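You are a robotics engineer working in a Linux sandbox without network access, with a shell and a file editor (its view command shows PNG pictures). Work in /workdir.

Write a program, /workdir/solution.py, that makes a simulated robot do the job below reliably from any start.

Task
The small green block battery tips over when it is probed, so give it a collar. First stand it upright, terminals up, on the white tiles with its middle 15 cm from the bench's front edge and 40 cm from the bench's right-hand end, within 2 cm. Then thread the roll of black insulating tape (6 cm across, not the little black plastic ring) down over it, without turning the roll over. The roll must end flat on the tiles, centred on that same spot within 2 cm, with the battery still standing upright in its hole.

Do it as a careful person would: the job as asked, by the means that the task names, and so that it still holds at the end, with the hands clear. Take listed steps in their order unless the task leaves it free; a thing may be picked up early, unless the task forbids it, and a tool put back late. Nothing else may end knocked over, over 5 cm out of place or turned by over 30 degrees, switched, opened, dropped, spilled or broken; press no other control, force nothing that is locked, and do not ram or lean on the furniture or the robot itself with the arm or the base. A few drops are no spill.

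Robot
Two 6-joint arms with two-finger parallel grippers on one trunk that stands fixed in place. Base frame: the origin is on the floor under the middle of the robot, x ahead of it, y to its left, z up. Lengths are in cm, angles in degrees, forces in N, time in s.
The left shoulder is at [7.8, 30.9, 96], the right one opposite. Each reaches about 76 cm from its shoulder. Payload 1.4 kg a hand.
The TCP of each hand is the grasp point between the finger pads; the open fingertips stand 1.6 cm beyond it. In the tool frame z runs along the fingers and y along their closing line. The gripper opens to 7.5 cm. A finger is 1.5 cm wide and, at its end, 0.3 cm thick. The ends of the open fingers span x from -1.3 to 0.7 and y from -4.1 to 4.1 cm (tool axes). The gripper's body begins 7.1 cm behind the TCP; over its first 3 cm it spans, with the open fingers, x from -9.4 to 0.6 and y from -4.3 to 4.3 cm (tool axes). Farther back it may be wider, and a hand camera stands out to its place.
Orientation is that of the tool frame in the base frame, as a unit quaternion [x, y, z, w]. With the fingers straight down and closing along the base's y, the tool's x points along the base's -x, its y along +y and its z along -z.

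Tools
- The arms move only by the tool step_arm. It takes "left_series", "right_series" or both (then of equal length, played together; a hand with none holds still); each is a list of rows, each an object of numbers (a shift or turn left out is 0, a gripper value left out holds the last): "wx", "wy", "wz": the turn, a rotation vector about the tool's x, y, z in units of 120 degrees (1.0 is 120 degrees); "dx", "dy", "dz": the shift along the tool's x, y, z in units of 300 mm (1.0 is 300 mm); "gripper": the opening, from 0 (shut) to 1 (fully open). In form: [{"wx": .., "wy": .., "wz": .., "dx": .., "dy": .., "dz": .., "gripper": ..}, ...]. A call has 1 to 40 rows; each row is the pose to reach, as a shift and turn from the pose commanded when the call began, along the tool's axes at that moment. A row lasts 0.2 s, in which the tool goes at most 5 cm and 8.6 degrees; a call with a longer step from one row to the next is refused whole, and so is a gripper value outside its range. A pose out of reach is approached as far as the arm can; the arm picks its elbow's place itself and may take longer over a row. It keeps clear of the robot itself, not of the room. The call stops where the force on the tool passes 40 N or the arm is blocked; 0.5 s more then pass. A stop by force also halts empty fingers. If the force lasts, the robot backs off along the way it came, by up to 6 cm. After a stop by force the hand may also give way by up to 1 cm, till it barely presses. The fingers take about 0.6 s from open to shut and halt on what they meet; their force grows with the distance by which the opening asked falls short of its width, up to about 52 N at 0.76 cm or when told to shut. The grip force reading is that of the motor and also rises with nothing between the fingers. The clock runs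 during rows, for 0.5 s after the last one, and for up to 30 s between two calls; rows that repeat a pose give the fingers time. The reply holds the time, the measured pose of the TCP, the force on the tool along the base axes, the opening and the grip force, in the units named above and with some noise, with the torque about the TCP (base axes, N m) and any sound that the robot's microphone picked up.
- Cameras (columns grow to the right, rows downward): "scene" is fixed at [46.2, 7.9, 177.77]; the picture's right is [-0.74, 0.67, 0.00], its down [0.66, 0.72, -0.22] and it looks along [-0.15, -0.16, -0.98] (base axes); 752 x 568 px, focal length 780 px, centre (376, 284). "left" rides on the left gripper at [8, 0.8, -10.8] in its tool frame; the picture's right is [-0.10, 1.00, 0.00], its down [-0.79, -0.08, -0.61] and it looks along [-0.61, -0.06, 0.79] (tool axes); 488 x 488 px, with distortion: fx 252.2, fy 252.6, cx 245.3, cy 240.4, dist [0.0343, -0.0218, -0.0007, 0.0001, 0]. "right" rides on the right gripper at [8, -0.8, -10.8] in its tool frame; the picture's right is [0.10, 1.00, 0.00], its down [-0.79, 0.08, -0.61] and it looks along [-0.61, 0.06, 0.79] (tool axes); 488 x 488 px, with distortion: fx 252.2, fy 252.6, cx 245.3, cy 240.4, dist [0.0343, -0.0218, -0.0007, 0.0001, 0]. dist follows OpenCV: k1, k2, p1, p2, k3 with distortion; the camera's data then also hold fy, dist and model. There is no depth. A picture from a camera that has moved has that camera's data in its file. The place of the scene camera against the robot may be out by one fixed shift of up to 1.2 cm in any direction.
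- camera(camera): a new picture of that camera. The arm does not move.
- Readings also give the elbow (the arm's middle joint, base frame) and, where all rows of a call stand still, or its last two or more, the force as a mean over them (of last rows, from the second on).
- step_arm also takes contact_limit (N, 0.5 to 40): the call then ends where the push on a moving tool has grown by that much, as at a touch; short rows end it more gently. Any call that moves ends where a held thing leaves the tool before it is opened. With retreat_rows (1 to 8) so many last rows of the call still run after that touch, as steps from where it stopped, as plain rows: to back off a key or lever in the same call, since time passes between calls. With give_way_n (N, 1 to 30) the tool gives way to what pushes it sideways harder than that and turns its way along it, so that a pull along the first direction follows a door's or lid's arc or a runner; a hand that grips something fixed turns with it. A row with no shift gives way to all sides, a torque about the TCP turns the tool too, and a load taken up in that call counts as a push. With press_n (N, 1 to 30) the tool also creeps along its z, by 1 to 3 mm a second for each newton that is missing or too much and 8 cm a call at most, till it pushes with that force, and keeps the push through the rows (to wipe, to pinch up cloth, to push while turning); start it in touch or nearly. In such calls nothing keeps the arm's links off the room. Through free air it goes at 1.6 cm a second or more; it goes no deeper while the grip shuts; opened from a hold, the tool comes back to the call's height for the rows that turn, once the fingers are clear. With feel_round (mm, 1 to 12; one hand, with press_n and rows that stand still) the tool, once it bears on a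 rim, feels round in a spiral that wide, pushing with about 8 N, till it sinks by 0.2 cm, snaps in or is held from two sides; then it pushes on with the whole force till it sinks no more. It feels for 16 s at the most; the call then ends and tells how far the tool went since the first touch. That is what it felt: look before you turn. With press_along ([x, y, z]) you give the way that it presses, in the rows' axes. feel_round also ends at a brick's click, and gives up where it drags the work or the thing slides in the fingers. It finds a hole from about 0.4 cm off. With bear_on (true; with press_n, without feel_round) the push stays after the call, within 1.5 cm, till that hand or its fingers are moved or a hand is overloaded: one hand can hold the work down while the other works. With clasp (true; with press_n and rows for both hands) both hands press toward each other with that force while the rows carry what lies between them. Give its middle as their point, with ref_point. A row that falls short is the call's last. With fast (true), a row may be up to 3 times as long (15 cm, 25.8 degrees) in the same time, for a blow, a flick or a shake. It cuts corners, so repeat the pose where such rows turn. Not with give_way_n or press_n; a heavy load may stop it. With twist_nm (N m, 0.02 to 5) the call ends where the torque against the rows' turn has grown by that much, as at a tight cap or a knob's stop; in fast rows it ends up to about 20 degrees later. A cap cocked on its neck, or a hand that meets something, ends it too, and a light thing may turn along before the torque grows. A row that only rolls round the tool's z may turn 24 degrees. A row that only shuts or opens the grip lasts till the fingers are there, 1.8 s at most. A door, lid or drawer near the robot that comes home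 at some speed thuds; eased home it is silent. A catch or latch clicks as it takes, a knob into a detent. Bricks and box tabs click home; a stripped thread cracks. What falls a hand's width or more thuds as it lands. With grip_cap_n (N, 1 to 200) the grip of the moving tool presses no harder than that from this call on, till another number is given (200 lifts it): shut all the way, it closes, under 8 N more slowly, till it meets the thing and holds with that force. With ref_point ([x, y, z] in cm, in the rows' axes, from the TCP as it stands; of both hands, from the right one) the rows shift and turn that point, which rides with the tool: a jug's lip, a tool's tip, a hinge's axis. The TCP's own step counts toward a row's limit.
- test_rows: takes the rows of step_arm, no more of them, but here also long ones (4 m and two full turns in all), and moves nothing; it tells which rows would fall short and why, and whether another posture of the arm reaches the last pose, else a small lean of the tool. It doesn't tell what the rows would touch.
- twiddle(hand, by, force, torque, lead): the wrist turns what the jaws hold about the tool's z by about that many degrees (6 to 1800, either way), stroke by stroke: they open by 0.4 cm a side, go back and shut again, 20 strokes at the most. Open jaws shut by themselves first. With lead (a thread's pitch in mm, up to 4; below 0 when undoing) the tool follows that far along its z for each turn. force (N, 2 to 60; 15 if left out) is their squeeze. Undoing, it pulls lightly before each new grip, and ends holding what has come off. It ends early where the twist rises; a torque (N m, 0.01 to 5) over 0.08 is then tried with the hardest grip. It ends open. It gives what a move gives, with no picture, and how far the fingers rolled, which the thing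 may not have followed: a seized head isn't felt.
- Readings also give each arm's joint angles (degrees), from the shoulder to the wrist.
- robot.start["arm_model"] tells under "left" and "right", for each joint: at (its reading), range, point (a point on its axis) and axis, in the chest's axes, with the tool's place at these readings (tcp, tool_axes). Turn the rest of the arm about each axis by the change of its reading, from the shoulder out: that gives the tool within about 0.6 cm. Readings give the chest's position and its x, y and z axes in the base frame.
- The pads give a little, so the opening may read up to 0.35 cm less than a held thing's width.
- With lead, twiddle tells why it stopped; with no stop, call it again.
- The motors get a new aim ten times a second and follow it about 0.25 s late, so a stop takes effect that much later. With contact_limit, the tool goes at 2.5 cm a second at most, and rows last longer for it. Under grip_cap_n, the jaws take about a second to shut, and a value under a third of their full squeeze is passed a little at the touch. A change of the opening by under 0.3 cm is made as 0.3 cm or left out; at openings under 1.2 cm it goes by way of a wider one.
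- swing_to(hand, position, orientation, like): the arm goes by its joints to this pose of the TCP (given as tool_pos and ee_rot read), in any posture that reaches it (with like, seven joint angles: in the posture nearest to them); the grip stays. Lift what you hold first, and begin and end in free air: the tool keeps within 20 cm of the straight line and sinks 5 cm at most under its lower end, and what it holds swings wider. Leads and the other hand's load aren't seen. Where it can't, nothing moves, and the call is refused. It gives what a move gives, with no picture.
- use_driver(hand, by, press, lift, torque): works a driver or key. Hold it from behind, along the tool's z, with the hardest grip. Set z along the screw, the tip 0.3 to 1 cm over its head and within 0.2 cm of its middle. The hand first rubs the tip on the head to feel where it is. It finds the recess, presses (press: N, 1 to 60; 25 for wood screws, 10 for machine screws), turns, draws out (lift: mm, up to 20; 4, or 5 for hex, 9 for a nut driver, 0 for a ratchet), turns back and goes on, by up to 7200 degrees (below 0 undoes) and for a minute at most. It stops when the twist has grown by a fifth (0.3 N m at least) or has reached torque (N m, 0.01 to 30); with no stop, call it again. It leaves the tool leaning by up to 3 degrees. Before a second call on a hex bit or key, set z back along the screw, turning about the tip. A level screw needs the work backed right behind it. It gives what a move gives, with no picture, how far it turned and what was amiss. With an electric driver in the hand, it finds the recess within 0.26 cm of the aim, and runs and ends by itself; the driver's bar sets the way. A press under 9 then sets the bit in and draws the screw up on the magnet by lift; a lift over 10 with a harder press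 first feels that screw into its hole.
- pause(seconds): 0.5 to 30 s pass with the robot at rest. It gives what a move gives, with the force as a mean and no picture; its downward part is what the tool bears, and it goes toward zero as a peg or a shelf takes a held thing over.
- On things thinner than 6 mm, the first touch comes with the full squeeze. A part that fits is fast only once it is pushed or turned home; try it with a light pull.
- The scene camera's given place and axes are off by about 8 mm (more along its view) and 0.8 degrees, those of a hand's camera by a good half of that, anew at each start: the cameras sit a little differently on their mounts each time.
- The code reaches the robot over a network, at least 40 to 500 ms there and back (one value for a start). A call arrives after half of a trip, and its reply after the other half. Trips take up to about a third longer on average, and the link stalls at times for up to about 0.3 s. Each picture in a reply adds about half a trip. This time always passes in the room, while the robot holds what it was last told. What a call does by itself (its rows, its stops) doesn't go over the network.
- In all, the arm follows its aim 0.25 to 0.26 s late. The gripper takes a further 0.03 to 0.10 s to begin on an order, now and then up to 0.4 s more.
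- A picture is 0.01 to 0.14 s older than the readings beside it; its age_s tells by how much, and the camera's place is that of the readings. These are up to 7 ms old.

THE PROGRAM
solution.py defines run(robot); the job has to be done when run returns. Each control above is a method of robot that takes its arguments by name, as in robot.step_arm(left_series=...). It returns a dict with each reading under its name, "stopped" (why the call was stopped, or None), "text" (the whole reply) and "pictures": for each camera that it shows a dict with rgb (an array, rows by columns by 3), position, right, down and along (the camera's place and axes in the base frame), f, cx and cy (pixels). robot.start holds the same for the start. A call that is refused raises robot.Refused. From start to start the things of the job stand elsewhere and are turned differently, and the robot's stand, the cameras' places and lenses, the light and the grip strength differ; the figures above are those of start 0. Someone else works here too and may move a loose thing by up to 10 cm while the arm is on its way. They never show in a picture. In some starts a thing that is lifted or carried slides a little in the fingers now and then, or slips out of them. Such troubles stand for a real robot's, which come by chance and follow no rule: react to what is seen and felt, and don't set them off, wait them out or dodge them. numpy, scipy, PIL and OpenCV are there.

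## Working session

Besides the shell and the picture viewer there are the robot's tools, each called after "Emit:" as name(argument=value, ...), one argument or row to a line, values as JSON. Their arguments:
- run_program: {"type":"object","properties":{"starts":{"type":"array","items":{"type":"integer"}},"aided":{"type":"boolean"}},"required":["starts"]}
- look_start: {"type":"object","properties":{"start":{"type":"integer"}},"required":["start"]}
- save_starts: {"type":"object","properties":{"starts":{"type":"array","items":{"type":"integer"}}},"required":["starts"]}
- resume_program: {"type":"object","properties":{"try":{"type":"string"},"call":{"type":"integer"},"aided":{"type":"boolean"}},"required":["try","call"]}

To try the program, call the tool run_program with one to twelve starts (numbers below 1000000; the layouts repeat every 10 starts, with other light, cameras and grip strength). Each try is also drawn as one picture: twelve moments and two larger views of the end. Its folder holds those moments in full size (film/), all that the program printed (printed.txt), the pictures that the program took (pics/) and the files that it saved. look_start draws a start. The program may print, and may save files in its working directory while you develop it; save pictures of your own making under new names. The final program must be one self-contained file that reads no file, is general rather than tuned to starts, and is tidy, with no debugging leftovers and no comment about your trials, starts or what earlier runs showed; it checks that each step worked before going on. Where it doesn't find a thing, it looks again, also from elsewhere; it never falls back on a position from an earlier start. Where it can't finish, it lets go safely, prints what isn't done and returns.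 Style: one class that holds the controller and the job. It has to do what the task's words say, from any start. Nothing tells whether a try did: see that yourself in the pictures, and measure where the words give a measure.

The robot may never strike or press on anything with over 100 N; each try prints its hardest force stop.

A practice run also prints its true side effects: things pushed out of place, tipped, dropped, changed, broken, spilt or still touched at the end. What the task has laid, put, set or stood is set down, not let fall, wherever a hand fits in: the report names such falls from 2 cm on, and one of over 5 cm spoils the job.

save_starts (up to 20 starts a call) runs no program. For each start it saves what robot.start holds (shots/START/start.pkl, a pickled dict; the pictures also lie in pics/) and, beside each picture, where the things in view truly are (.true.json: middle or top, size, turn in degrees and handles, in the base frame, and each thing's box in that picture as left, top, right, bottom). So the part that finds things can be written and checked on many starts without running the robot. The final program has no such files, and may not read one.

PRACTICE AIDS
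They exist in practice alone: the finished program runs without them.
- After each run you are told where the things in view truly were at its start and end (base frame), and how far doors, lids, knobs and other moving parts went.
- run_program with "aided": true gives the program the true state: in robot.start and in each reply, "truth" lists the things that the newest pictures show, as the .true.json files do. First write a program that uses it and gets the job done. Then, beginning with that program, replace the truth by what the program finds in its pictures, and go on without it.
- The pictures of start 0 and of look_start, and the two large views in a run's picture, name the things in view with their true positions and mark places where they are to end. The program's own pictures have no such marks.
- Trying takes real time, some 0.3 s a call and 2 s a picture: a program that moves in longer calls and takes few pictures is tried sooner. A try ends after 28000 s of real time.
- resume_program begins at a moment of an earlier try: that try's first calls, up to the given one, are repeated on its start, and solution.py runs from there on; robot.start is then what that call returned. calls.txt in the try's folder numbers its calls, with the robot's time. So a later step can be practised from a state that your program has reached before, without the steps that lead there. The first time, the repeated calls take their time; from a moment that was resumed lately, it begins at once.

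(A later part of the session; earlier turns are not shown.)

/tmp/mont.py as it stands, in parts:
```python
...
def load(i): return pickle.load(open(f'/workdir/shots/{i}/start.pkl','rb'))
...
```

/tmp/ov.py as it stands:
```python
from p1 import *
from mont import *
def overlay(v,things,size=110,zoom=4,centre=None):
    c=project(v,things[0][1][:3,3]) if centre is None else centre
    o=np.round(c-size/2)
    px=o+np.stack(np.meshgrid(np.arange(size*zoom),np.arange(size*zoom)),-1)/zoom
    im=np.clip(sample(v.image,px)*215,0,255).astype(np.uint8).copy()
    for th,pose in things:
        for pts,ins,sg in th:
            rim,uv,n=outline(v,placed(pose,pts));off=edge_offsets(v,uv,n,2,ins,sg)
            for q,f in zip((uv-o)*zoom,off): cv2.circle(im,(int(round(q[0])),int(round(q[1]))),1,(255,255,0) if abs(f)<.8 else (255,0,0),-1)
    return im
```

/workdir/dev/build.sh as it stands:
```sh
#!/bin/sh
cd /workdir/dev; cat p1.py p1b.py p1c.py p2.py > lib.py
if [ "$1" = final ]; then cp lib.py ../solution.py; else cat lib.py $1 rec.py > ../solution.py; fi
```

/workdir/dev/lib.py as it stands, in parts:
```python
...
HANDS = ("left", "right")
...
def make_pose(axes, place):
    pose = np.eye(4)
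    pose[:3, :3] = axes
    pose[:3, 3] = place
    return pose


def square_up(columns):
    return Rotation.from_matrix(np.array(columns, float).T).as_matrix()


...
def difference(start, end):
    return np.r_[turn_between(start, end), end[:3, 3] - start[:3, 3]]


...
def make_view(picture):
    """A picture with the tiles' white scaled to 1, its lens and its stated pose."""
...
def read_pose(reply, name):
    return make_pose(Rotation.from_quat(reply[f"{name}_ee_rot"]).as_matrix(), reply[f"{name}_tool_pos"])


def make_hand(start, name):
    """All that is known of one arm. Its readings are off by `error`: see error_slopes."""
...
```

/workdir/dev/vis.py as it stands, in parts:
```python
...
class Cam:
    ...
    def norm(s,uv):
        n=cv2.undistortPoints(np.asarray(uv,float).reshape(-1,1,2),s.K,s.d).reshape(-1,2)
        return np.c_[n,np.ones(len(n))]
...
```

```bash
cd /workdir/runs && cat 007_start1/trace.txt | cut -c1-190; cat ../dev/t17.py; cat ../dev/t15.py; cat ../dev/ov.py
```

```text
[7] find_bench [49.6  -3.8  79.75] {'height': np.float64(79.75), 'joints': array([14.9,  5.6]), 'corner': array([ 34.6, -43.8])}
[10] look l n5 d0.25/0.7 B [-6.45 26.91  2.27] t0 y101 R [6.87 8.98 0.95] t0 y0
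[14] settle miss [-0.03  0.04  0.  ] 0.3
[15] look l n5 d0.12/0.2 B [-6.43 26.92  2.25] t0 y100 R [6.88 8.98 0.95] t0 y0
[17] settle miss [-0.11 -0.04 -0.01] 0.2
[18] look l n2 d0.04/0.1 B [-6.43 26.9   2.28] t0 y101 R [6.97 8.86 0.96] t0 y0
[18] settle miss [-0.11 -0.08 -0.05] 0.4
[21] look l n3 d0.07/0.1 B held [-6.64 26.94  3.39] t0.1 in[ 0.04 -0.01  1.1 ] R [6.89 8.96 0.94] t0 y0
[21] pick left battery h11 l28 gap 2.58
[22] carry miss [-0.08  0.04  1.42]
[23] look l n3 d0.28/0.7 B held [-0.02  0.22  3.56] t0.8 in[ 0.05 -0.01  1.07] R [6.73 9.01 0.98] t0 y-0
[26] settle miss [ 0.06 -0.15  0.03] 0.1
[27] look l n3 d0.04/0.1 B held [ 0.14 -0.15  2.99] t0.5 in[ 0.06 -0.01  1.07] R [6.81 9.03 0.97] t0 y-0
[28] settle miss [-0.02 -0.08  0.16] 0.2
[29] look l n3 d0.08/0.1 B held [-0.03 -0.13  2.29] t0.5 in[ 0.07 -0.01  1.09] R [6.82 9.04 0.96] t0 y-0
[33] look l n3 d0.07/0.1 B [ 0.   -0.15  2.26] t0 y89 R [6.84 9.01 0.96] t0 y-0
[35] look l n3 d0.22/0.8 B [ 0.   -0.15  2.26] t0 y89 R [6.83 8.99 0.97] t0 y0
[37] settle miss [ 0.14 -0.01 -0.01] 0.2
[38] look l n3 d0.16/0.1 B [ 0.   -0.15  2.26] t0 y89 R [6.8  8.99 0.98] t0 y0
[40] settle miss [-0.14  0.1   0.04] 0.4
[41] look l n2 d0.08/0.1 B [ 0.   -0.15  2.26] t0 y89 R [6.78 8.98 0.97] t0 y-0
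[41] settle miss [-0.14  0.02  0.05] 0.3
[44] look l n2 d0.13/0.1 B [ 0.   -0.15  2.26] t0 y89 R held [6.53 9.05 1.56] t0.5 in[-0.11 -0.    1.21]
[44] pick left roll of tape h-30 l28 gap 6.04
[45] carry miss [ 0.04 -0.   -0.29]
[46] look l n3 d0.15/0.2 B [-0.04 -0.16  2.26] t0 y90 R held [ 0.18 -0.17  6.48] t0.2 in[-0.1 -0.   1.2]
[50] settle miss [ 0.04  0.07 -0.09] 0.2
[51] look l n4 d0.13/0.1 B [-0.02 -0.15  2.28] t0 y90 R held [-0.04 -0.2   6.43] t0.3 in[-0.1 -0.   1.2]
[55] settle miss [-0.03  0.   -0.21] 0.2
[56] look l n4 d0.07/0.1 B [-0.   -0.15  2.26] t0 y90 R held [-0.1  -0.22  5.64] t0.1 in[-0.1 -0.   1.2]
[60] settle miss [-0.06 -0.02 -0.1 ] 0.3
[61] look l n4 d0.02/0.0 B [-0.01 -0.16  2.28] t0 y90 R held [-0.05 -0.16  5.76] t0.2 in[-0.1  -0.    1.19]
[65] settle miss [-0.02 -0.12  0.02] 0.2
[66] look l n3 d0.10/0.1 B [-0.06 -0.19  2.27] t0 y90 R held [-0.04 -0.21  4.74] t0.1 in[-0.1 -0.   1.2]
[70] settle miss [-0.04  0.02 -0.08] 0.2
[71] look l n2 d0.06/0.1 B [-0.06 -0.19  2.27] t0 y90 R held [-0.07 -0.21  3.49] t0.2 in[-0.11 -0.01  1.21]
[73] settle miss [ 0.02 -0.03 -0.01] 0.1
[74] look l n2 d0.06/0.1 B [-0.06 -0.19  2.27] t0 y90 R held [-0.05 -0.21  2.2 ] t0.2 in[-0.11 -0.    1.2 ]
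[75] settle miss [ 0.08 -0.02  0.15] 0.1
[76] look l n2 d0.00/0.1 B [-0.06 -0.19  2.27] t0 y90 R held [ 0.02 -0.24  1.  ] t0.1 in[-0.09  0.    1.18]
[80] look l n4 d0.16/0.1 B [-0.06 -0.19  2.27] t0 y90 R [ 0.16 -0.26  0.97] t0 y0
from replay import *
np.set_printoptions(precision=2,suppress=True,linewidth=220,floatmode='fixed',sign=' ')
def table(run):
    L=pickle.load(open(f'/workdir/runs/{run}/log.pkl','rb'));st=L[0][2];out=[]
    arms={h:make_arm(st['arm_model'][h],st['chest position']) for h in HANDS};cmd={h:read_pose(st,h) for h in HANDS};last={}
    for i,(n,k,r) in enumerate(L):
        if n not in('step_arm','swing_to') or 'refused' in r: continue
        h=k.get('hand') or ('left' if 'left_series' in k else 'right')
        if n=='swing_to': cmd[h]=make_pose(Rotation.from_quat(k['orientation']).as_matrix(),k['position'])
        else:
            x=k[h+'_series'][-1];c=np.array([x.get(c,0) for c in ('wx','wy','wz','dx','dy','dz')])*spread(120,30);cmd[h]=cmd[h]@nudged(np.eye(4),c)
        if r['stopped']: cmd[h]=read_pose(r,h)
        q=np.radians(r[h+'_joint angles'])[arms[h].moving];qc=inverse(arms[h],cmd[h],q)[0];res=difference(forward(arms[h],q)[0],read_pose(r,h))
        if h in last: out.append((i,np.degrees(qc-last[h][1]),np.degrees(q-last[h][0]),np.degrees(qc-q),np.r_[np.degrees(res[:3]),res[3:]],np.degrees(q)))
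        last[h]=q,qc
    return out
if __name__=='__main__':
  for o in table(sys.argv[1]):
    if int(sys.argv[2])<=o[0]<=int(sys.argv[3]): print(o[0],'dcmd',o[1][:5],'got',o[2][:5],'lag',o[3][:5],'fk',o[4][3:])
from replay import *
ims=[]
def hook(j,i,h,v):
    if h.held is j.battery and len(ims)<lim:
        im=overlay(v,things(j)[:1],150,2,np.array([250,235]));cv2.putText(im,str(i),(5,25),0,.8,(255,0,255),2);ims.append(im)
for s,last,lim in ((3,25,4),(5,24,7),(4,32,12),(1,30,15),(6,30,18)):
    replay(f'007_start{s}',last,hook)
save('m_a.png',montage(ims,6))
from lib import *
from mont import *
def overlay(v,things,size=110,zoom=4,centre=None):
    c=project(v,things[0][1][:3,3]) if centre is None else centre
    o=np.round(c-size/2)
    px=o+np.stack(np.meshgrid(np.arange(size*zoom),np.arange(size*zoom)),-1)/zoom
    im=np.clip(sample(v.image,px)*215,0,255).astype(np.uint8).copy()
    for th,pose in things:
        for pts,ins,sg in th:
            rim,uv,n=outline(v,placed(pose,pts));off=edge_offsets(v,uv,n,2,ins,sg)
            for q,f in zip((uv-o)*zoom,off):
                if abs(q).max()<5000: cv2.circle(im,(int(round(q[0])),int(round(q[1]))),1,(255,255,0) if abs(f)<.8 else (255,0,0),-1)
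    return im
```

```bash
cd /workdir/dev && cat mont.py && ./build.sh dbg.py && python3 t15.py 2>&1 | tail -5
```

```text
import pickle,cv2,numpy as np,sys
def load(i): return pickle.load(open(f'/workdir/shots/{i}/start.pkl','rb'))
def montage(ims,cols):
    h=max(i.shape[0] for i in ims);w=max(i.shape[1] for i in ims)
    rows=(len(ims)+cols-1)//cols
    M=np.zeros((rows*h,cols*w,3),np.uint8)
    for k,im in enumerate(ims):
        if im.ndim==2: im=np.dstack([im]*3)
        M[k//cols*h:k//cols*h+im.shape[0],k%cols*w:k%cols*w+im.shape[1]]=im
    return M
def save(p,im): cv2.imwrite(p,im[...,::-1] if im.ndim==3 else im)
if __name__=='__main__':
    for name,r in (('a',range(0,6)),('b',range(6,12)),('c',range(12,18))):
        ims=[]
        for i in r:
            im=load(i)['pictures']['scene']['rgb'].copy()
            cv2.putText(im,str(i),(10,30),0,1,(255,0,0),2); ims.append(im)
        save(f'/workdir/dev/m_{name}.png',montage(ims,3))
Setback: the battery can't be set down there as it is held.
Setback: the battery can't be set down there as it is held.
Setback: the battery can't be set down there as it is held.
Not done: the hands are not back at rest, as the battery can't be set down there as it is held.
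Not done: the battery is not known to stand on its spot, and it has no collar.
```

View /workdir/dev/m_a.png

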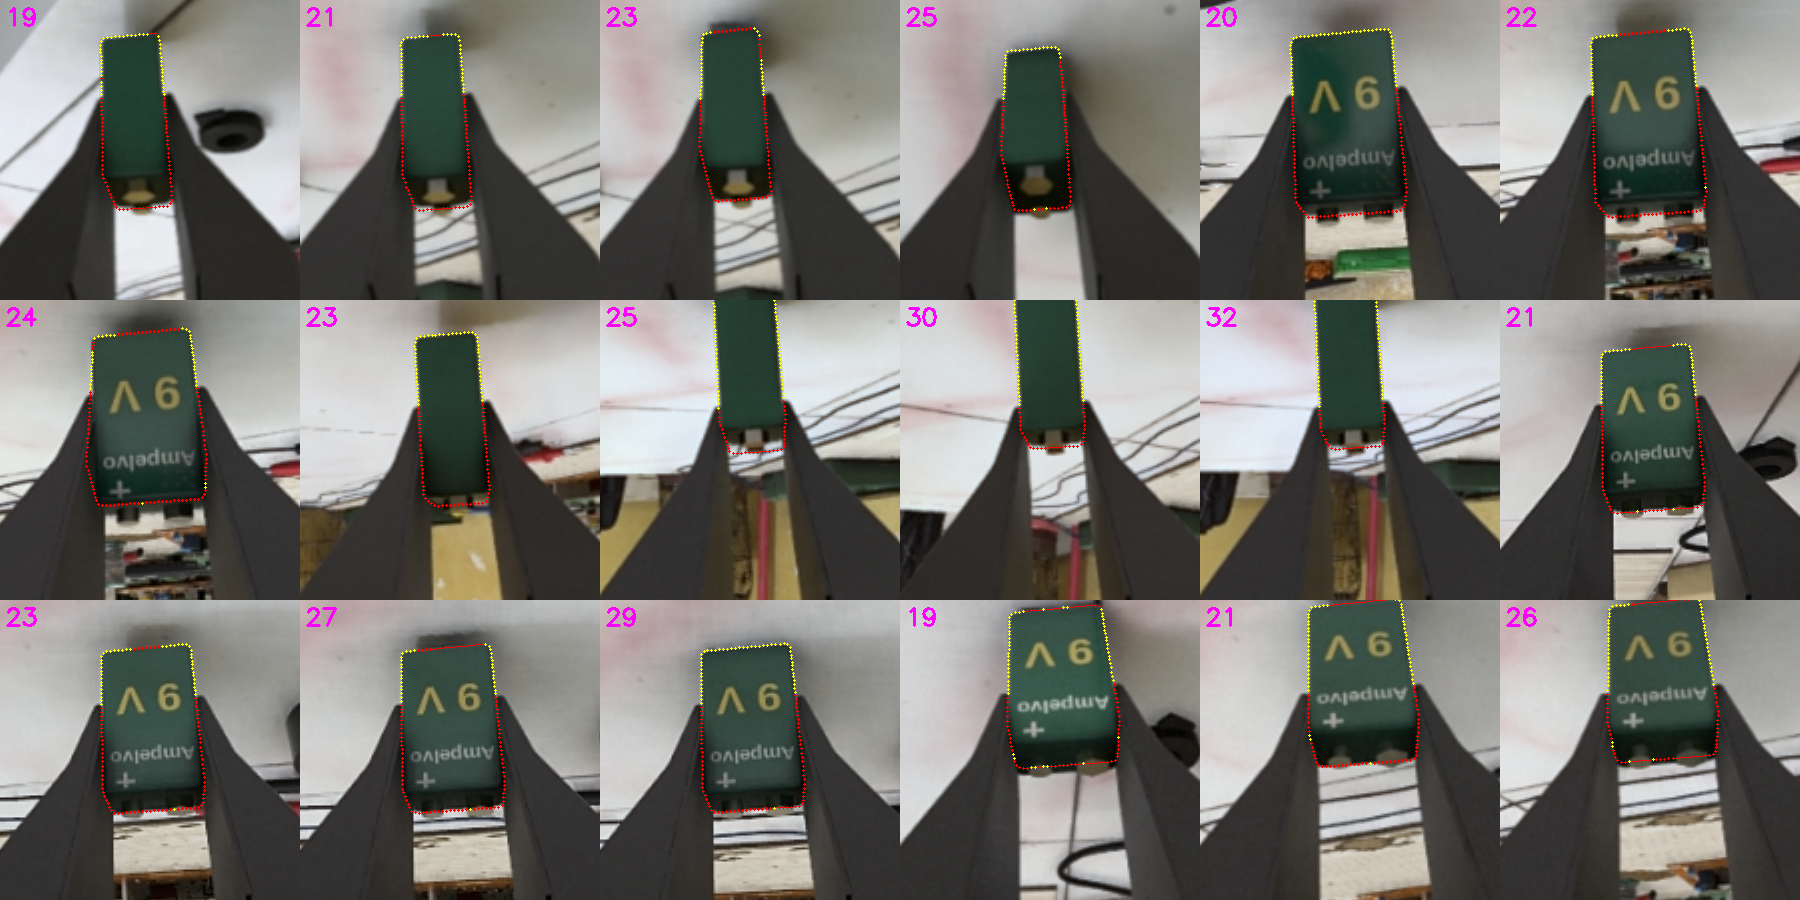

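```bash
cd /workdir/runs && for s in 2 6 7 8 9; do echo "== $s"; awk '/pick .* roll/{f=1} f' 007_start$s/trace.txt | grep -v "^\[.*pick" | sed 's/look . n/n/; s/ t0 y[-0-9]*//; s/ in\[.*//' | cut -c1-110 | tail -19; done
```

```text
== 2
[71] settle miss [0.15 0.07 0.22] 0.4
[72] n3 d0.05/0.1 B [ 0.06 -0.08  2.26] R held [0.21 0.11 6.73] t0.4
[76] settle miss [-0.01  0.03 -0.12] 0.2
[77] n4 d0.06/0.1 B [ 0.06 -0.08  2.26] R held [0.04 0.03 5.78] t0.2
[79] settle miss [ 0.02  0.05 -0.01] 0.1
[80] n3 d0.05/0.0 B [ 0.05 -0.06  2.27] R held [0.07 0.01 5.81] t0.1
[84] settle miss [ 0.08 -0.    0.09] 0.2
[85] n3 d0.06/0.1 B [ 0.03 -0.05  2.26] R held [ 0.19 -0.04  4.95] t0.4
[89] settle miss [ 0.12  0.05 -0.05] 0.2
[90] n3 d0.04/0.1 B [0.11 0.02 2.27] R held [ 0.18 -0.02  4.75] t0.1
[92] settle miss [-0.01  0.02 -0.04] 0.2
[93] n3 d0.11/0.1 B [0.11 0.02 2.27] R held [ 0.18 -0.02  3.53] t0.3
[96] settle miss [-0.   -0.03  0.06] 0.2
[97] n3 d0.05/0.0 B [0.11 0.02 2.27] R held [ 0.3  -0.02  2.19] t0.8
[99] settle miss [-0.01  0.03 -0.03] 0.3
[100] n3 d0.05/0.1 B [0.11 0.02 2.27] R held [0.04 0.1  2.15] t0.7
[101] settle miss [ 0.07 -0.    0.09] 0.3
[102] n3 d0.09/0.1 B [0.11 0.02 2.27] R held [0.13 0.1  1.08] t0.3
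[106] n3 d0.05/0.1 B [0.11 0.02 2.27] R [0.19 0.12 0.97] t0 y-30
== 6
[105] settle miss [-0.18 -0.13 -0.19] 0.5
[106] n4 d0.07/0.1 B [ 0.13 -0.28  2.27] R held [-0.08 -0.41  5.66] t0.3
[110] settle miss [ 0.03  0.06 -0.06] 0.2
[111] n4 d0.07/0.0 B [ 0.15 -0.27  2.27] R held [ 0.1  -0.31  5.71] t0.1
[115] settle miss [-0.12 -0.1  -0.1 ] 0.2
[116] n4 d0.04/0.1 B [ 0.1  -0.33  2.27] R held [-0.05 -0.41  4.67] t0.2
[118] settle miss [-0.   -0.01  0.02] 0.2
[119] n4 d0.04/0.0 B [ 0.08 -0.34  2.27] R held [ 0.05 -0.35  4.8 ] t0.1
[120] settle miss [0.04 0.04 0.02] 0.2
[121] n4 d0.03/0.0 B [ 0.08 -0.34  2.27] R held [ 0.22 -0.2   3.51] t0.6
[125] settle miss [-0.08  0.09  0.  ] 0.3
[126] n4 d0.04/0.0 B [ 0.08 -0.34  2.27] R held [-0.03 -0.31  3.48] t0.2
[130] settle miss [-0.09  0.02  0.05] 0.3
[131] n3 d0.06/0.0 B [ 0.08 -0.34  2.27] R held [-0.09 -0.39  2.19] t0.3
[135] settle miss [0.01 0.04 0.02] 0.2
[136] n2 d0.09/0.1 B [ 0.08 -0.34  2.27] R held [ 0.03 -0.3   2.06] t0.1
[137] settle miss [-0.06  0.03  0.13] 0.4
[138] n1 d0.08/0.1 B [ 0.08 -0.34  2.27] R held [-0.12 -0.41  1.03] t0.4
[142] n4 d0.07/0.1 B [ 0.08 -0.34  2.27] R [-0.1  -0.29  0.95] t0 y1
== 7
[65] settle miss [-0.09 -0.1  -0.17] 0.3
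[66] n4 d0.05/0.1 B [ 0.14 -0.06  2.26] R held [-0.01 -0.12  6.3 ] t0.4
[70] settle miss [-0.03 -0.    0.12] 0.1
[71] n4 d0.01/0.0 B [ 0.12 -0.07  2.27] R held [ 0.1  -0.1   5.96] t0.2
[73] settle miss [-0.06 -0.06 -0.04] 0.3
[74] n3 d0.03/0.1 B [ 0.15 -0.05  2.26] R held [0.31 0.   4.64] t0.7
[78] settle miss [-0.1  -0.04 -0.22] 0.2
[79] n4 d0.11/0.1 B [ 0.13 -0.03  2.26] R held [ 0.08 -0.25  4.53] t0.4
[81] settle miss [0.02 0.01 0.02] 0.3
[82] n4 d0.06/0.1 B [ 0.13 -0.06  2.26] R held [ 0.17 -0.05  4.85] t0.2
[86] settle miss [ 0.01 -0.03  0.07] 0.1
[87] n3 d0.00/0.0 B [ 0.13 -0.06  2.26] R held [ 0.16 -0.07  3.53] t0.1
[90] settle miss [-0.05 -0.05  0.02] 0.4
[91] n2 d0.02/0.0 B [ 0.13 -0.06  2.26] R held [ 0.09 -0.12  2.1 ] t0.3
[92] settle miss [-0.05  0.03  0.25] 0.3
[93] n1 d0.02/0.0 B [ 0.13 -0.06  2.26] R held [ 0.02 -0.15  1.12] t0.3
[94] settle miss [-0.02  0.08  0.27] 0.2
[95] n1 d0.00/0.0 B [ 0.13 -0.06  2.26] R held [ 0.03 -0.14  1.09] t0.2
[99] n4 d0.07/0.1 B [ 0.07 -0.1   2.27] R [ 0.03 -0.13  0.97] t0 y0
== 8
[64] settle miss [-0.05  0.   -0.1 ] 0.2
[65] n4 d0.05/0.0 B [ 0.2  -0.56  2.27] R held [ 0.11 -0.49  5.73] t0.2
[67] settle miss [ 0.05 -0.06 -0.05] 0.1
[68] n4 d0.13/0.1 B [ 0.2  -0.56  2.27] R held [ 0.15 -0.47  5.75] t0.1
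[72] settle miss [-0.02  0.01 -0.11] 0.2
[73] n4 d0.02/0.0 B [ 0.2  -0.55  2.27] R held [ 0.16 -0.47  5.72] t0.1
[75] settle miss [0.04 0.02 0.01] 0.1
[76] n4 d0.02/0.0 B [ 0.2  -0.55  2.27] R held [ 0.18 -0.49  5.82] t0.0
[78] settle miss [-0.01  0.04 -0.06] 0.1
[79] n4 d0.07/0.1 B [ 0.2  -0.55  2.27] R held [ 0.19 -0.49  4.75] t0.1
[83] settle miss [-0.22 -0.16 -0.16] 0.6
[84] n4 d0.07/0.0 B [ 0.2  -0.55  2.27] R held [-0.03 -0.7   3.25] t0.7
[88] settle miss [ 0.03 -0.04  0.03] 0.1
[89] n3 d0.02/0.0 B [ 0.2  -0.55  2.27] R held [ 0.21 -0.56  3.51] t0.2
[93] settle miss [ 0.05  0.07 -0.02] 0.2
[94] n3 d0.08/0.1 B [ 0.2  -0.55  2.27] R held [ 0.26 -0.47  2.15] t0.1
[95] settle miss [-0.04  0.04  0.12] 0.3
[96] n2 d0.04/0.1 B [ 0.2  -0.55  2.27] R held [ 0.14 -0.56  0.95] t0.4
[100] n4 d0.07/0.1 B [ 0.2  -0.55  2.27] R [ 0.21 -0.59  0.96] t0 y-75
== 9
[55] settle miss [-0.06  0.19  0.01] 0.4
[56] n4 d0.12/0.2 B [-0.04  0.04  2.27] R held [-0.14  0.09  6.46] t0.3
[57] settle miss [-0.01  0.03 -0.04] 0.3
[58] n4 d0.07/0.1 B [-0.04  0.05  2.27] R held [-0.04  0.    6.51] t0.2
[62] settle miss [-0.2   0.12 -0.05] 0.8
[63] n4 d0.08/0.1 B [-0.04  0.05  2.27] R held [-0.26  0.09  5.81] t0.6
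[67] settle miss [-0.03  0.01 -0.03] 0.2
[68] n4 d0.02/0.0 B [-0.04  0.04  2.27] R held [-0.07  0.03  5.82] t0.1
[72] settle miss [ 0.01  0.11 -0.2 ] 0.0
[73] n4 d0.02/0.0 B [-0.04  0.04  2.27] R held [-0.03  0.1   4.58] t0.2
[77] settle miss [ 0.14 -0.02  0.07] 0.1
[78] n4 d0.06/0.1 B [-0.04  0.04  2.27] R held [0.12 0.02 3.52] t0.3
[82] settle miss [0.01 0.   0.09] 0.1
[83] n4 d0.07/0.1 B [-0.04  0.04  2.27] R held [0.08 0.07 3.66] t0.2
[86] settle miss [-0.05  0.04 -0.06] 0.3
[87] n4 d0.07/0.1 B [-0.04  0.04  2.27] R held [-0.04  0.12  2.09] t0.1
[88] settle miss [0.02 0.1  0.16] 0.1
[89] n4 d0.07/0.0 B [-0.04  0.04  2.27] R held [-0.04  0.12  0.96] t0.2
[93] n4 d0.10/0.1 B [-0.04  0.04  2.27] R [-0.02  0.14  0.97] t0 y-31
```

```bash
cd /workdir/dev && python3 t17.py 007_start1 44 76
```

```text
44 dcmd [12.61 -3.27 -2.18  6.54  5.74] got [12.50 -4.40 -3.30  7.30  5.30] lag [ 0.16  0.14 -0.15  0.05  0.40] fk [-0.01 -0.01 -0.01]
46 dcmd [ 0.15 -1.48  2.02 -1.48  0.13] got [ 0.00 -0.20  1.80 -1.00  0.00] lag [ 0.31 -1.14  0.08 -0.43  0.53] fk [-0.03 -0.03  0.01]
47 dcmd [ 0.13 -0.30 -0.87  0.65  0.29] got [ 0.20 -0.20 -0.10  0.10  0.40] lag [ 0.23 -1.24 -0.69  0.12  0.42] fk [-0.03  0.01 -0.02]
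48 dcmd [-0.00 -0.25 -0.11 -0.53 -0.73] got [ 0.10 -0.40 -0.70 -0.30 -0.10] lag [ 0.13 -1.09 -0.10 -0.12 -0.21] fk [-0.01 -0.00  0.01]
49 dcmd [-0.26  1.73  0.70  0.48  0.67] got [-0.10  0.10  0.50  0.30  0.40] lag [-0.03  0.54  0.10  0.06  0.06] fk [-0.02 -0.04  0.00]
51 dcmd [-0.14  0.15  1.20 -1.59 -0.65] got [-0.10  0.30  0.60 -0.60 -0.40] lag [-0.06  0.38  0.70 -0.93 -0.18] fk [-0.02 -0.00  0.02]
52 dcmd [-0.03  0.03  0.12 -0.28 -0.00] got [ 0.00  0.00  0.80 -0.90  0.00] lag [-0.09  0.41  0.02 -0.31 -0.19] fk [-0.02  0.01 -0.01]
53 dcmd [-0.03 -1.63 -0.64  0.51 -0.01] got [ 0.00 -0.10 -0.50  0.60  0.00] lag [-0.12 -1.12 -0.12 -0.40 -0.19] fk [-0.03  0.04  0.00]
54 dcmd [-0.02  1.62 -0.04 -0.33  0.01] got [ 0.00  0.10  0.40 -0.60  0.00] lag [-0.13  0.40 -0.56 -0.12 -0.18] fk [ 0.02  0.00  0.01]
56 dcmd [-0.08 -0.10 -0.11  0.30  0.00] got [ 0.00  0.00 -0.10  0.10  0.00] lag [-0.21  0.30 -0.57  0.07 -0.18] fk [ 0.03  0.05  0.01]
57 dcmd [-0.03 -1.39 -0.08  0.05  0.50] got [-0.10 -0.10 -0.50  0.40  0.20] lag [-0.14 -0.99 -0.15 -0.28  0.13] fk [ 0.04  0.03  0.03]
58 dcmd [ 0.34  1.31  0.43 -0.23 -0.49] got [ 0.20  0.00  0.50 -0.50 -0.10] lag [ 0.00  0.32 -0.22 -0.01 -0.26] fk [-0.02  0.09 -0.04]
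59 dcmd [-0.30  0.03 -0.30  0.16 -0.02] got [-0.20  0.10 -0.20  0.30 -0.30] lag [-0.10  0.25 -0.32 -0.16  0.02] fk [ 0.01  0.02  0.00]
61 dcmd [ 0.02  0.40  1.79 -2.17  0.42] got [ 0.00  0.10  1.30 -1.80  0.40] lag [-0.08  0.55  0.17 -0.52  0.05] fk [-0.03 -0.05  0.01]
62 dcmd [-0.02  0.14  0.21 -0.21 -0.44] got [ 0.00  0.20  0.20 -0.30 -0.10] lag [-0.10  0.49  0.18 -0.43 -0.29] fk [-0.02 -0.02  0.04]
63 dcmd [-0.02  0.10 -0.38  0.27 -0.08] got [ 0.00  0.10  0.00  0.00 -0.10] lag [-0.12  0.49 -0.19 -0.16 -0.27] fk [ 0.02  0.03  0.00]
64 dcmd [ 0.27 -1.53  0.33 -0.02  0.44] got [ 0.10  0.10 -0.20  0.10  0.00] lag [ 0.04 -1.14  0.34 -0.28  0.17] fk [-0.02  0.01  0.00]
66 dcmd [ 0.00  2.13  1.80 -2.63 -0.01] got [ 0.10  0.50  1.80 -2.20  0.20] lag [-0.05  0.49  0.33 -0.71 -0.04] fk [ 0.02  0.04  0.03]
67 dcmd [-0.02  0.03  0.10 -0.21 -0.41] got [ 0.00 -0.10  0.50 -0.60 -0.10] lag [-0.07  0.62 -0.06 -0.32 -0.35] fk [-0.01  0.06 -0.06]
68 dcmd [-0.01  0.03 -0.43  0.38 -0.02] got [-0.10  0.00  0.00  0.00 -0.30] lag [ 0.02  0.65 -0.49  0.06 -0.07] fk [-0.02  0.05 -0.06]
69 dcmd [ 0.08  0.04 -0.20  0.13  0.45] got [ 0.00  0.10 -0.10  0.10  0.20] lag [ 0.10  0.59 -0.59  0.09  0.18] fk [-0.03 -0.01  0.01]
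71 dcmd [-0.01  0.94  1.97 -2.76 -0.00] got [ 0.10  0.90  1.10 -2.00  0.10] lag [-0.01  0.64  0.28 -0.67  0.08] fk [ 0.04  0.03  0.07]
72 dcmd [-0.01 -0.03  0.30 -0.28 -0.45] got [ 0.00  0.20  0.00 -0.10 -0.10] lag [-0.01  0.41  0.57 -0.85 -0.27] fk [ 0.02  0.02  0.05]
74 dcmd [-0.10  1.15  1.16 -2.17 -0.08] got [ 0.00  1.00  0.80 -1.90  0.00] lag [-0.11  0.56  0.94 -1.12 -0.35] fk [-0.00  0.05 -0.03]
76 dcmd [-0.00  0.00 -0.00  0.00 -0.00] got [ 0.00  0.00  0.50 -0.60 -0.20] lag [-0.11  0.56  0.44 -0.52 -0.15] fk [ 0.03 -0.00  0.02]
```

```bash
cd /workdir/dev && cat > t18.py <<'E'
from replay import *
np.set_printoptions(precision=2,suppress=True,linewidth=220,floatmode='fixed',sign=' ')
for s in (1,2,6,7,8,9):
    L=pickle.load(open(f'/workdir/runs/007_start{s}/log.pkl','rb'));st=L[0][2]
    H={h:make_hand(st,h) for h in HANDS};D=[]
    for i in range(1,len(L)-1):
        n,k,r=L[i];n2,k2,r2=L[i+1]
        if n=='step_arm' and n2=='camera' and 'refused' not in r:
            h=k2['camera']
            p=r2['pictures'][h];cam=make_pose(square_up([p['right'],p['down'],p['along']]),p['position'])
            d=difference(read_pose(r,h),cam@np.linalg.inv(H[h].stated_mount));D.append(np.r_[np.degrees(np.linalg.norm(d[:3])),np.linalg.norm(d[3:])])
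    D=np.array(D);print(s,D[:,1],'\n ',D[:,0])
print(L[i][2].keys(), r2.keys())
for n,k,r in L:
    if n=='camera': print({a:b for a,b in r.items() if a!='pictures'},{a:b for a,b in r['pictures'][k['camera']].items() if a!='rgb'});break
for n,k,r in L:
    if n=='step_arm': print(r['text'],list(r['pictures']));break
E
python3 t18.py
```

```text
1 [ 0.03  0.04  0.02  0.04  0.05  0.05  0.02  0.03  0.01  0.04  0.02  0.02  0.03  0.03  0.02  0.05  0.05  0.05  0.01] 
  [ 0.24  0.13  0.14  0.13  0.19  0.15  0.11  0.18  0.12  0.25  0.12  0.22  0.26  0.16  0.11  0.08  0.04  0.09  0.10]
2 [ 0.10  0.08  0.08  0.07  0.09  0.13  0.09  0.09  0.07  0.05  0.07  0.06  0.06  0.06  0.05  0.05  0.05  0.05  0.04  0.08  0.05  0.06  0.07  0.08  0.06  0.04] 
  [ 0.18  0.03  0.05  0.09  0.11  0.14  0.09  0.08  0.17  0.08  0.13  0.12  0.08  0.12  0.09  0.15  0.07  0.08  0.07  0.07  0.09  0.05  0.11  0.10  0.17  0.07]
6 [ 0.07  0.07  0.09  0.04  0.06  0.02  0.06  0.12  0.09  0.02  0.05  0.04  0.07  0.06  0.04  0.06  0.08  0.07  0.09  0.08  0.10  0.08  0.06  0.04  0.08  0.08  0.07  0.06  0.06  0.07  0.11  0.06  0.09  0.07] 
  [ 0.22  0.12  0.10  0.08  0.08  0.08  0.06  0.01  0.08  0.04  0.07  0.11  0.10  0.10  0.15  0.10  0.04  0.13  0.15  0.12  0.11  0.16  0.14  0.10  0.13  0.17  0.06  0.17  0.04  0.12  0.12  0.10  0.07  0.15]
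7 [ 0.07  0.04  0.05  0.06  0.07  0.03  0.05  0.04  0.05  0.02  0.07  0.14  0.03  0.06  0.02  0.02  0.03  0.05  0.04  0.01  0.05  0.08  0.08  0.04] 
  [ 0.16  0.20  0.17  0.16  0.18  0.10  0.17  0.17  0.13  0.09  0.15  0.19  0.12  0.15  0.10  0.17  0.05  0.18  0.09  0.16  0.13  0.15  0.15  0.19]
8 [ 0.05  0.06  0.05  0.12  0.06  0.05  0.03  0.04  0.05  0.14  0.07  0.04  0.06  0.06  0.08  0.03  0.07  0.06  0.05  0.06  0.05  0.06  0.07  0.04  0.08] 
  [ 0.16  0.20  0.17  0.20  0.15  0.12  0.09  0.15  0.14  0.24  0.22  0.16  0.20  0.15  0.17  0.16  0.21  0.19  0.16  0.09  0.20  0.17  0.19  0.24  0.11]
9 [ 0.04  0.01  0.03  0.04  0.07  0.06  0.05  0.03  0.04  0.04  0.04  0.07  0.07  0.04  0.02  0.04  0.06  0.03  0.08  0.02  0.09  0.06] 
  [ 0.18  0.27  0.19  0.18  0.20  0.16  0.18  0.22  0.15  0.18  0.13  0.17  0.24  0.22  0.24  0.19  0.19  0.13  0.10  0.18  0.19  0.15]
dict_keys(['stopped', 'text', 'taken', 'pictures']) dict_keys(['stopped', 'text', 'time_s', 'left_tool_pos', 'left_ee_rot', 'left_contact_force', 'left_wrist_torque', 'left_finger_gap', 'left_grip_force', 'left_joint angles', 'left_elbow', 'right_tool_pos', 'right_ee_rot', 'right_contact_force', 'right_wrist_torque', 'right_finger_gap', 'right_grip_force', 'right_joint angles', 'right_elbow', 'chest position', 'chest axes', 'pictures'])
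{'stopped': None, 'text': 'taken', 'taken': ''} {'position': array([  34.42,   25.25,  109.52]), 'right': array([ 0.28,  0.96,  0.01]), 'down': array([ 0.64, -0.20,  0.74]), 'along': array([ 0.72, -0.19, -0.67]), 'f': 252.2, 'cx': 245.3, 'cy': 240.4, 'fy': 252.6, 'dist': array([ 0.03, -0.02, -0.00,  0.00,  0.00]), 'model': 'radial', 'age_s': 0.034}
time_s: 14.7
left_tool_pos: [44.94, 32.69, 90.48]
left_ee_rot: [0.427, 0.888, -0.083, 0.149]
left_contact_force: [3.2, 1.4, -0.2]
left_mean force: [2.49, 0.27, 0.37]
left_wrist_torque: [0.03, -0.02, 0.0]
left_finger_gap: 4.29
left_grip_force: 0.0
left_joint angles: [-6.0, 23.7, 0.0, 92.1, 54.4, 72.9, -55.9]
left_elbow: [18.5, 31.29, 120.2]
right_tool_pos: [28.12, -35.9, 100.06]
right_ee_rot: [-0.016, 1.0, 0.019, -0.01]
right_contact_force: [3.2, -0.1, 1.7]
right_mean force: [3.23, -0.68, 1.42]
right_wrist_torque: [-0.03, -0.04, -0.01]
right_finger_gap: 7.5
right_grip_force: 0.0
right_joint angles: [-13.3, 1.4, 0.0, 98.7, 81.5, 88.2, -15.2]
right_elbow: [8.61, -30.61, 122.41]
left joints allow a turn about the tool's z of: [60.0, -180.0]
chest position: [-0.0, -0.0, 96.0]
chest axes: [[1.0, 0.0, 0.0], [0.0, 1.0, 0.0], [0.0, 0.0, 1.0]] []
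```

```bash
cd /workdir/dev && cat > t19.py <<'E'
from replay import *
np.set_printoptions(precision=5,suppress=True,linewidth=220)
from mont import load
st=load(3)
print(st['arm_model']['left'],st['left_tool_pos'],st['left_ee_rot'],st['left_joint angles'],st['chest position'],st['chest axes']);print({a:b for a,b in st['pictures']['left'].items() if a!='rgb'})
for s in range(6):
    st=load(s);h=make_hand(st,'left');v=make_view(st['pictures']['left'])
    m=np.linalg.inv(h.arm.tool)@v.stated
    print(np.degrees(Rotation.from_matrix(m[:3,:3]).as_rotvec()),m[:3,3],'|',np.degrees(Rotation.from_matrix(h.stated_mount[:3,:3]).as_rotvec()),h.stated_mount[:3,3])
E
python3 t19.py
```

```text
{'at': [-37.54, 4.58, 0.0, 95.43, 79.57, 90.74, -37.4], 'range': [[-148.0, 173.0], [-88.0, 118.0], [0.0, 0.0], [2.0, 175.0], [-88.0, 88.0], [2.0, 178.0], [-118.0, 118.0]], 'point': [[6.0, 30.0, -4.09], [7.59, 31.22, 0.0], [7.59, 31.22, 0.0], [9.26, 32.5, 26.32], [29.22, 47.84, 27.96], [32.39, 50.28, 20.59], [29.25, 47.93, 17.03]], 'axis': [[0.0, 0.0, -1.0], [-0.6093, 0.7929, 0.0], [0.0, 0.0, 0.0], [-0.6093, 0.7929, 0.0], [-0.6093, 0.7929, 0.0], [0.7929, 0.6093, 0.0073], [0.0021, -0.0146, 0.9999]], 'slides': [False, False, False, False, False, False, False], 'tcp': [24.82, 48.11, 3.95], 'tool_axes': [[-1.0, -0.0025, 0.0021], [-0.0025, 0.9999, 0.0147], [-0.0021, 0.0146, -0.9999]]} [24.81, 48.11, 99.93] [-0.001, 1.0, 0.007, -0.001] [-37.5, 4.6, 0.0, 95.4, 79.6, 90.7, -37.4] [-0.01, -0.01, 96.0] [[1.0, 0.0, 0.0], [0.0, 1.0, 0.0], [0.0, 0.0, 1.0]]
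{'position': array([ 16.84,  48.7 , 110.84]), 'right': array([0.0966, 0.9952, 0.0152]), 'down': array([ 0.7882, -0.0858,  0.6095]), 'along': array([ 0.6079, -0.0469, -0.7926]), 'f': 252.2, 'cx': 245.3, 'cy': 240.4, 'fy': 252.6, 'dist': array([ 0.0343, -0.0218, -0.0007,  0.0001,  0.    ]), 'model': 'radial', 'age_s': 0.023}
[-28.38631 -31.4552   91.72207] [  7.97136   0.77146 -10.88048] | [-28.38448 -31.42464  91.68892] [  7.9686    0.7647  -10.87298]
[-28.31548 -31.31959  91.64255] [  7.97977   0.79381 -10.85886] | [-28.27777 -31.34444  91.66747] [  7.95711   0.81394 -10.85989]
[-28.42567 -31.45778  91.84613] [  8.07452   0.73415 -10.78637] | [-28.39909 -31.45527  91.8193 ] [  8.08159   0.75523 -10.78858]
[-28.47812 -31.37821  91.86382] [  7.99112   0.7793  -10.86314] | [-28.50692 -31.33547  91.85038] [  7.99045   0.75852 -10.8846 ]
[-28.39214 -31.36582  91.73971] [  7.96373   0.77124 -10.85025] | [-28.39706 -31.41908  91.79016] [  7.97885   0.80229 -10.85541]
[-28.5071  -31.31407  91.78221] [  7.93462   0.76867 -10.84606] | [-28.50441 -31.26604  91.75493] [  7.97956   0.73971 -10.87051]
```

```bash
cd /workdir/dev && cat > t20.py <<'E'
from replay import *
np.set_printoptions(precision=3,suppress=True,linewidth=220,floatmode='fixed',sign=' ')
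for s in (2,8):
    L=pickle.load(open(f'/workdir/runs/007_start{s}/log.pkl','rb'));st=L[0][2]
    H={h:make_hand(st,h) for h in HANDS};D=[]
    for i in range(1,len(L)-1):
        n,k,r=L[i];n2,k2,r2=L[i+1]
        if n in('step_arm','swing_to') and n2=='camera' and 'refused' not in r:
            h=k2['camera']
            p=r2['pictures'][h];cam=make_pose(square_up([p['right'],p['down'],p['along']]),p['position'])
            d=difference(np.eye(4),np.linalg.inv(read_pose(r,h))@cam@np.linalg.inv(H[h].stated_mount));print(i,n[:4],h[0],np.degrees(d[:3]),d[3:],r['chest position'],r['chest axes'][0])
E
python3 t20.py | cut -c1-150 | sed -n 1,45p
```

```text
1 swin l [-0.125 -0.067 -0.095] [-0.032  0.057  0.005] [-0.01, 0.02, 96.0] [1.0, 0.0, 0.0]
3 swin r [-0.113  0.160  0.254] [-0.109 -0.099  0.012] [-0.01, 0.01, 96.0] [1.0, -0.0001, 0.0]
5 swin r [ 0.079  0.043  0.003] [-0.037  0.045  0.008] [-0.01, 0.02, 96.0] [1.0, 0.0001, 0.0]
8 swin r [ 0.144 -0.171  0.061] [-0.105  0.003 -0.074] [-0.01, 0.02, 96.0] [1.0, 0.0, 0.0]
11 step r [-0.105  0.029 -0.139] [ 0.001  0.084  0.051] [-0.01, 0.02, 96.0] [1.0, 0.0, 0.0]
13 step r [-0.005 -0.028 -0.019] [-0.052  0.060  0.017] [-0.01, 0.02, 96.0] [1.0, 0.0, 0.0]
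16 step r [ 0.031 -0.007 -0.035] [-0.036  0.072  0.018] [-0.01, 0.02, 96.0] [1.0, 0.0, 0.0]
18 step r [-0.047 -0.081  0.014] [-0.039  0.058  0.011] [-0.01, 0.02, 96.0] [1.0, 0.0, 0.0]
23 step r [ 0.065 -0.011 -0.090] [-0.047  0.072 -0.025] [-0.01, 0.02, 96.0] [1.0, 0.0, 0.0]
25 step r [-0.105  0.061 -0.065] [-0.094  0.088  0.008] [-0.02, 0.02, 96.0] [1.0, 0.0, 0.0001]
29 step r [ 0.034 -0.031 -0.077] [-0.055  0.070  0.016] [-0.01, 0.02, 96.0] [1.0, 0.0, 0.0]
31 swin r [ 0.025  0.001 -0.017] [-0.016  0.027 -0.026] [-0.01, 0.02, 96.0] [1.0, 0.0, 0.0]
34 step r [-0.002  0.034 -0.074] [-0.048  0.055 -0.044] [-0.01, 0.02, 96.0] [1.0, 0.0, 0.0]
38 step r [ 0.009 -0.080 -0.146] [-0.039  0.053 -0.003] [-0.01, 0.02, 96.0] [1.0, 0.0, 0.0]
40 swin r [ 0.072  0.001 -0.016] [-0.008  0.038 -0.021] [-0.01, 0.02, 96.0] [1.0, 0.0, 0.0]
43 step r [ 0.037 -0.016 -0.073] [-0.029  0.028 -0.028] [-0.01, 0.02, 96.0] [1.0, 0.0, 0.0]
45 step r [ 0.097 -0.072  0.038] [-0.022  0.060 -0.033] [-0.01, 0.02, 96.0] [1.0, 0.0, 0.0]
48 step r [ 0.023 -0.116 -0.040] [-0.035  0.049 -0.007] [-0.01, 0.02, 96.0] [1.0, 0.0, 0.0]
50 step r [-0.069 -0.029 -0.004] [-0.046 -0.001 -0.032] [-0.01, 0.02, 96.0] [1.0, 0.0, 0.0]
55 step r [ 0.043 -0.110  0.037] [-0.051  0.028 -0.020] [-0.01, 0.02, 96.0] [1.0, 0.0, 0.0]
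60 step r [-0.071 -0.029 -0.040] [-0.024  0.030 -0.031] [-0.01, 0.02, 96.0] [1.0, 0.0, 0.0]
65 step r [ 0.005 -0.137 -0.060] [-0.040  0.036 -0.003] [-0.01, 0.02, 96.0] [1.0, 0.0, 0.0]
70 step r [-0.055 -0.043  0.009] [-0.027  0.036 -0.021] [-0.01, 0.02, 96.0] [1.0, 0.0, 0.0]
75 step r [ 0.037 -0.066 -0.010] [-0.031  0.026 -0.030] [-0.01, 0.02, 96.0] [1.0, 0.0, 0.0]
78 step r [-0.021 -0.069 -0.003] [-0.024  0.026 -0.018] [-0.01, 0.02, 96.0] [1.0, 0.0, 0.0]
83 step r [-0.030 -0.059  0.018] [-0.043  0.067 -0.015] [-0.01, 0.02, 96.0] [1.0, 0.0, 0.0]
88 step r [-0.059  0.008 -0.071] [-0.042 -0.005 -0.032] [-0.01, 0.02, 96.0] [1.0, 0.0, 0.0]
91 step r [ 0.017  0.002  0.047] [-0.039  0.033 -0.033] [-0.01, 0.02, 96.0] [1.0, 0.0, 0.0]
95 step r [-0.071 -0.079  0.007] [-0.044  0.037 -0.044] [-0.01, 0.02, 96.0] [1.0, 0.0, 0.0]
98 step r [-0.076 -0.044 -0.056] [-0.045  0.061 -0.013] [-0.01, 0.02, 96.0] [1.0, 0.0, 0.0]
100 step r [-0.040 -0.166  0.008] [-0.015  0.029 -0.049] [-0.01, 0.02, 96.0] [1.0, 0.0, 0.0]
104 step r [-0.031 -0.021 -0.062] [-0.026  0.026 -0.012] [-0.01, 0.02, 96.0] [1.0, 0.0, 0.0]
1 swin l [-0.012  0.030 -0.124] [-0.014  0.045 -0.022] [-0.0, 0.03, 96.01] [1.0, 0.0001, 0.0]
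3 swin r [ 0.163 -0.141 -0.065] [-0.009 -0.066 -0.016] [-0.0, 0.01, 96.01] [1.0, -0.0001, 0.0]
5 swin r [-0.043 -0.029  0.002] [ 0.043 -0.000  0.022] [-0.0, 0.02, 96.01] [1.0, 0.0001, 0.0]
8 swin r [-0.047 -0.115 -0.049] [ 0.004  0.009  0.028] [-0.0, 0.02, 96.01] [1.0, 0.0, 0.0]
13 step r [ 0.006 -0.091  0.133] [ 0.026 -0.038 -0.025] [-0.0, 0.02, 96.01] [1.0, 0.0, 0.0]
15 step r [-0.023 -0.201  0.019] [ 0.046 -0.032 -0.023] [-0.0, 0.02, 96.01] [1.0, 0.0, 0.0]
18 step r [-0.042 -0.161  0.019] [-0.006 -0.045 -0.000] [-0.0, 0.02, 96.01] [1.0, 0.0, 0.0]
20 step r [ 0.019 -0.164  0.120] [ 0.078 -0.093 -0.007] [-0.0, 0.02, 96.01] [1.0, 0.0, 0.0]
22 step r [ 0.053 -0.141  0.030] [ 0.045 -0.044  0.006] [-0.0, 0.02, 96.01] [1.0, 0.0, 0.0]
24 step r [ 0.006 -0.121  0.005] [-0.002 -0.027 -0.038] [-0.0, 0.02, 96.01] [1.0, 0.0, 0.0]
28 step r [ 0.009 -0.090  0.015] [ 0.010 -0.019 -0.015] [-0.0, 0.02, 96.01] [1.0, 0.0, 0.0]
30 swin r [ 0.057 -0.064 -0.028] [ 0.021 -0.029  0.015] [-0.0, 0.02, 96.01] [1.0, 0.0, 0.0]
33 step r [-0.001 -0.146  0.019] [ 0.031 -0.020 -0.012] [-0.0, 0.02, 96.01] [1.0, 0.0, 0.0]
```

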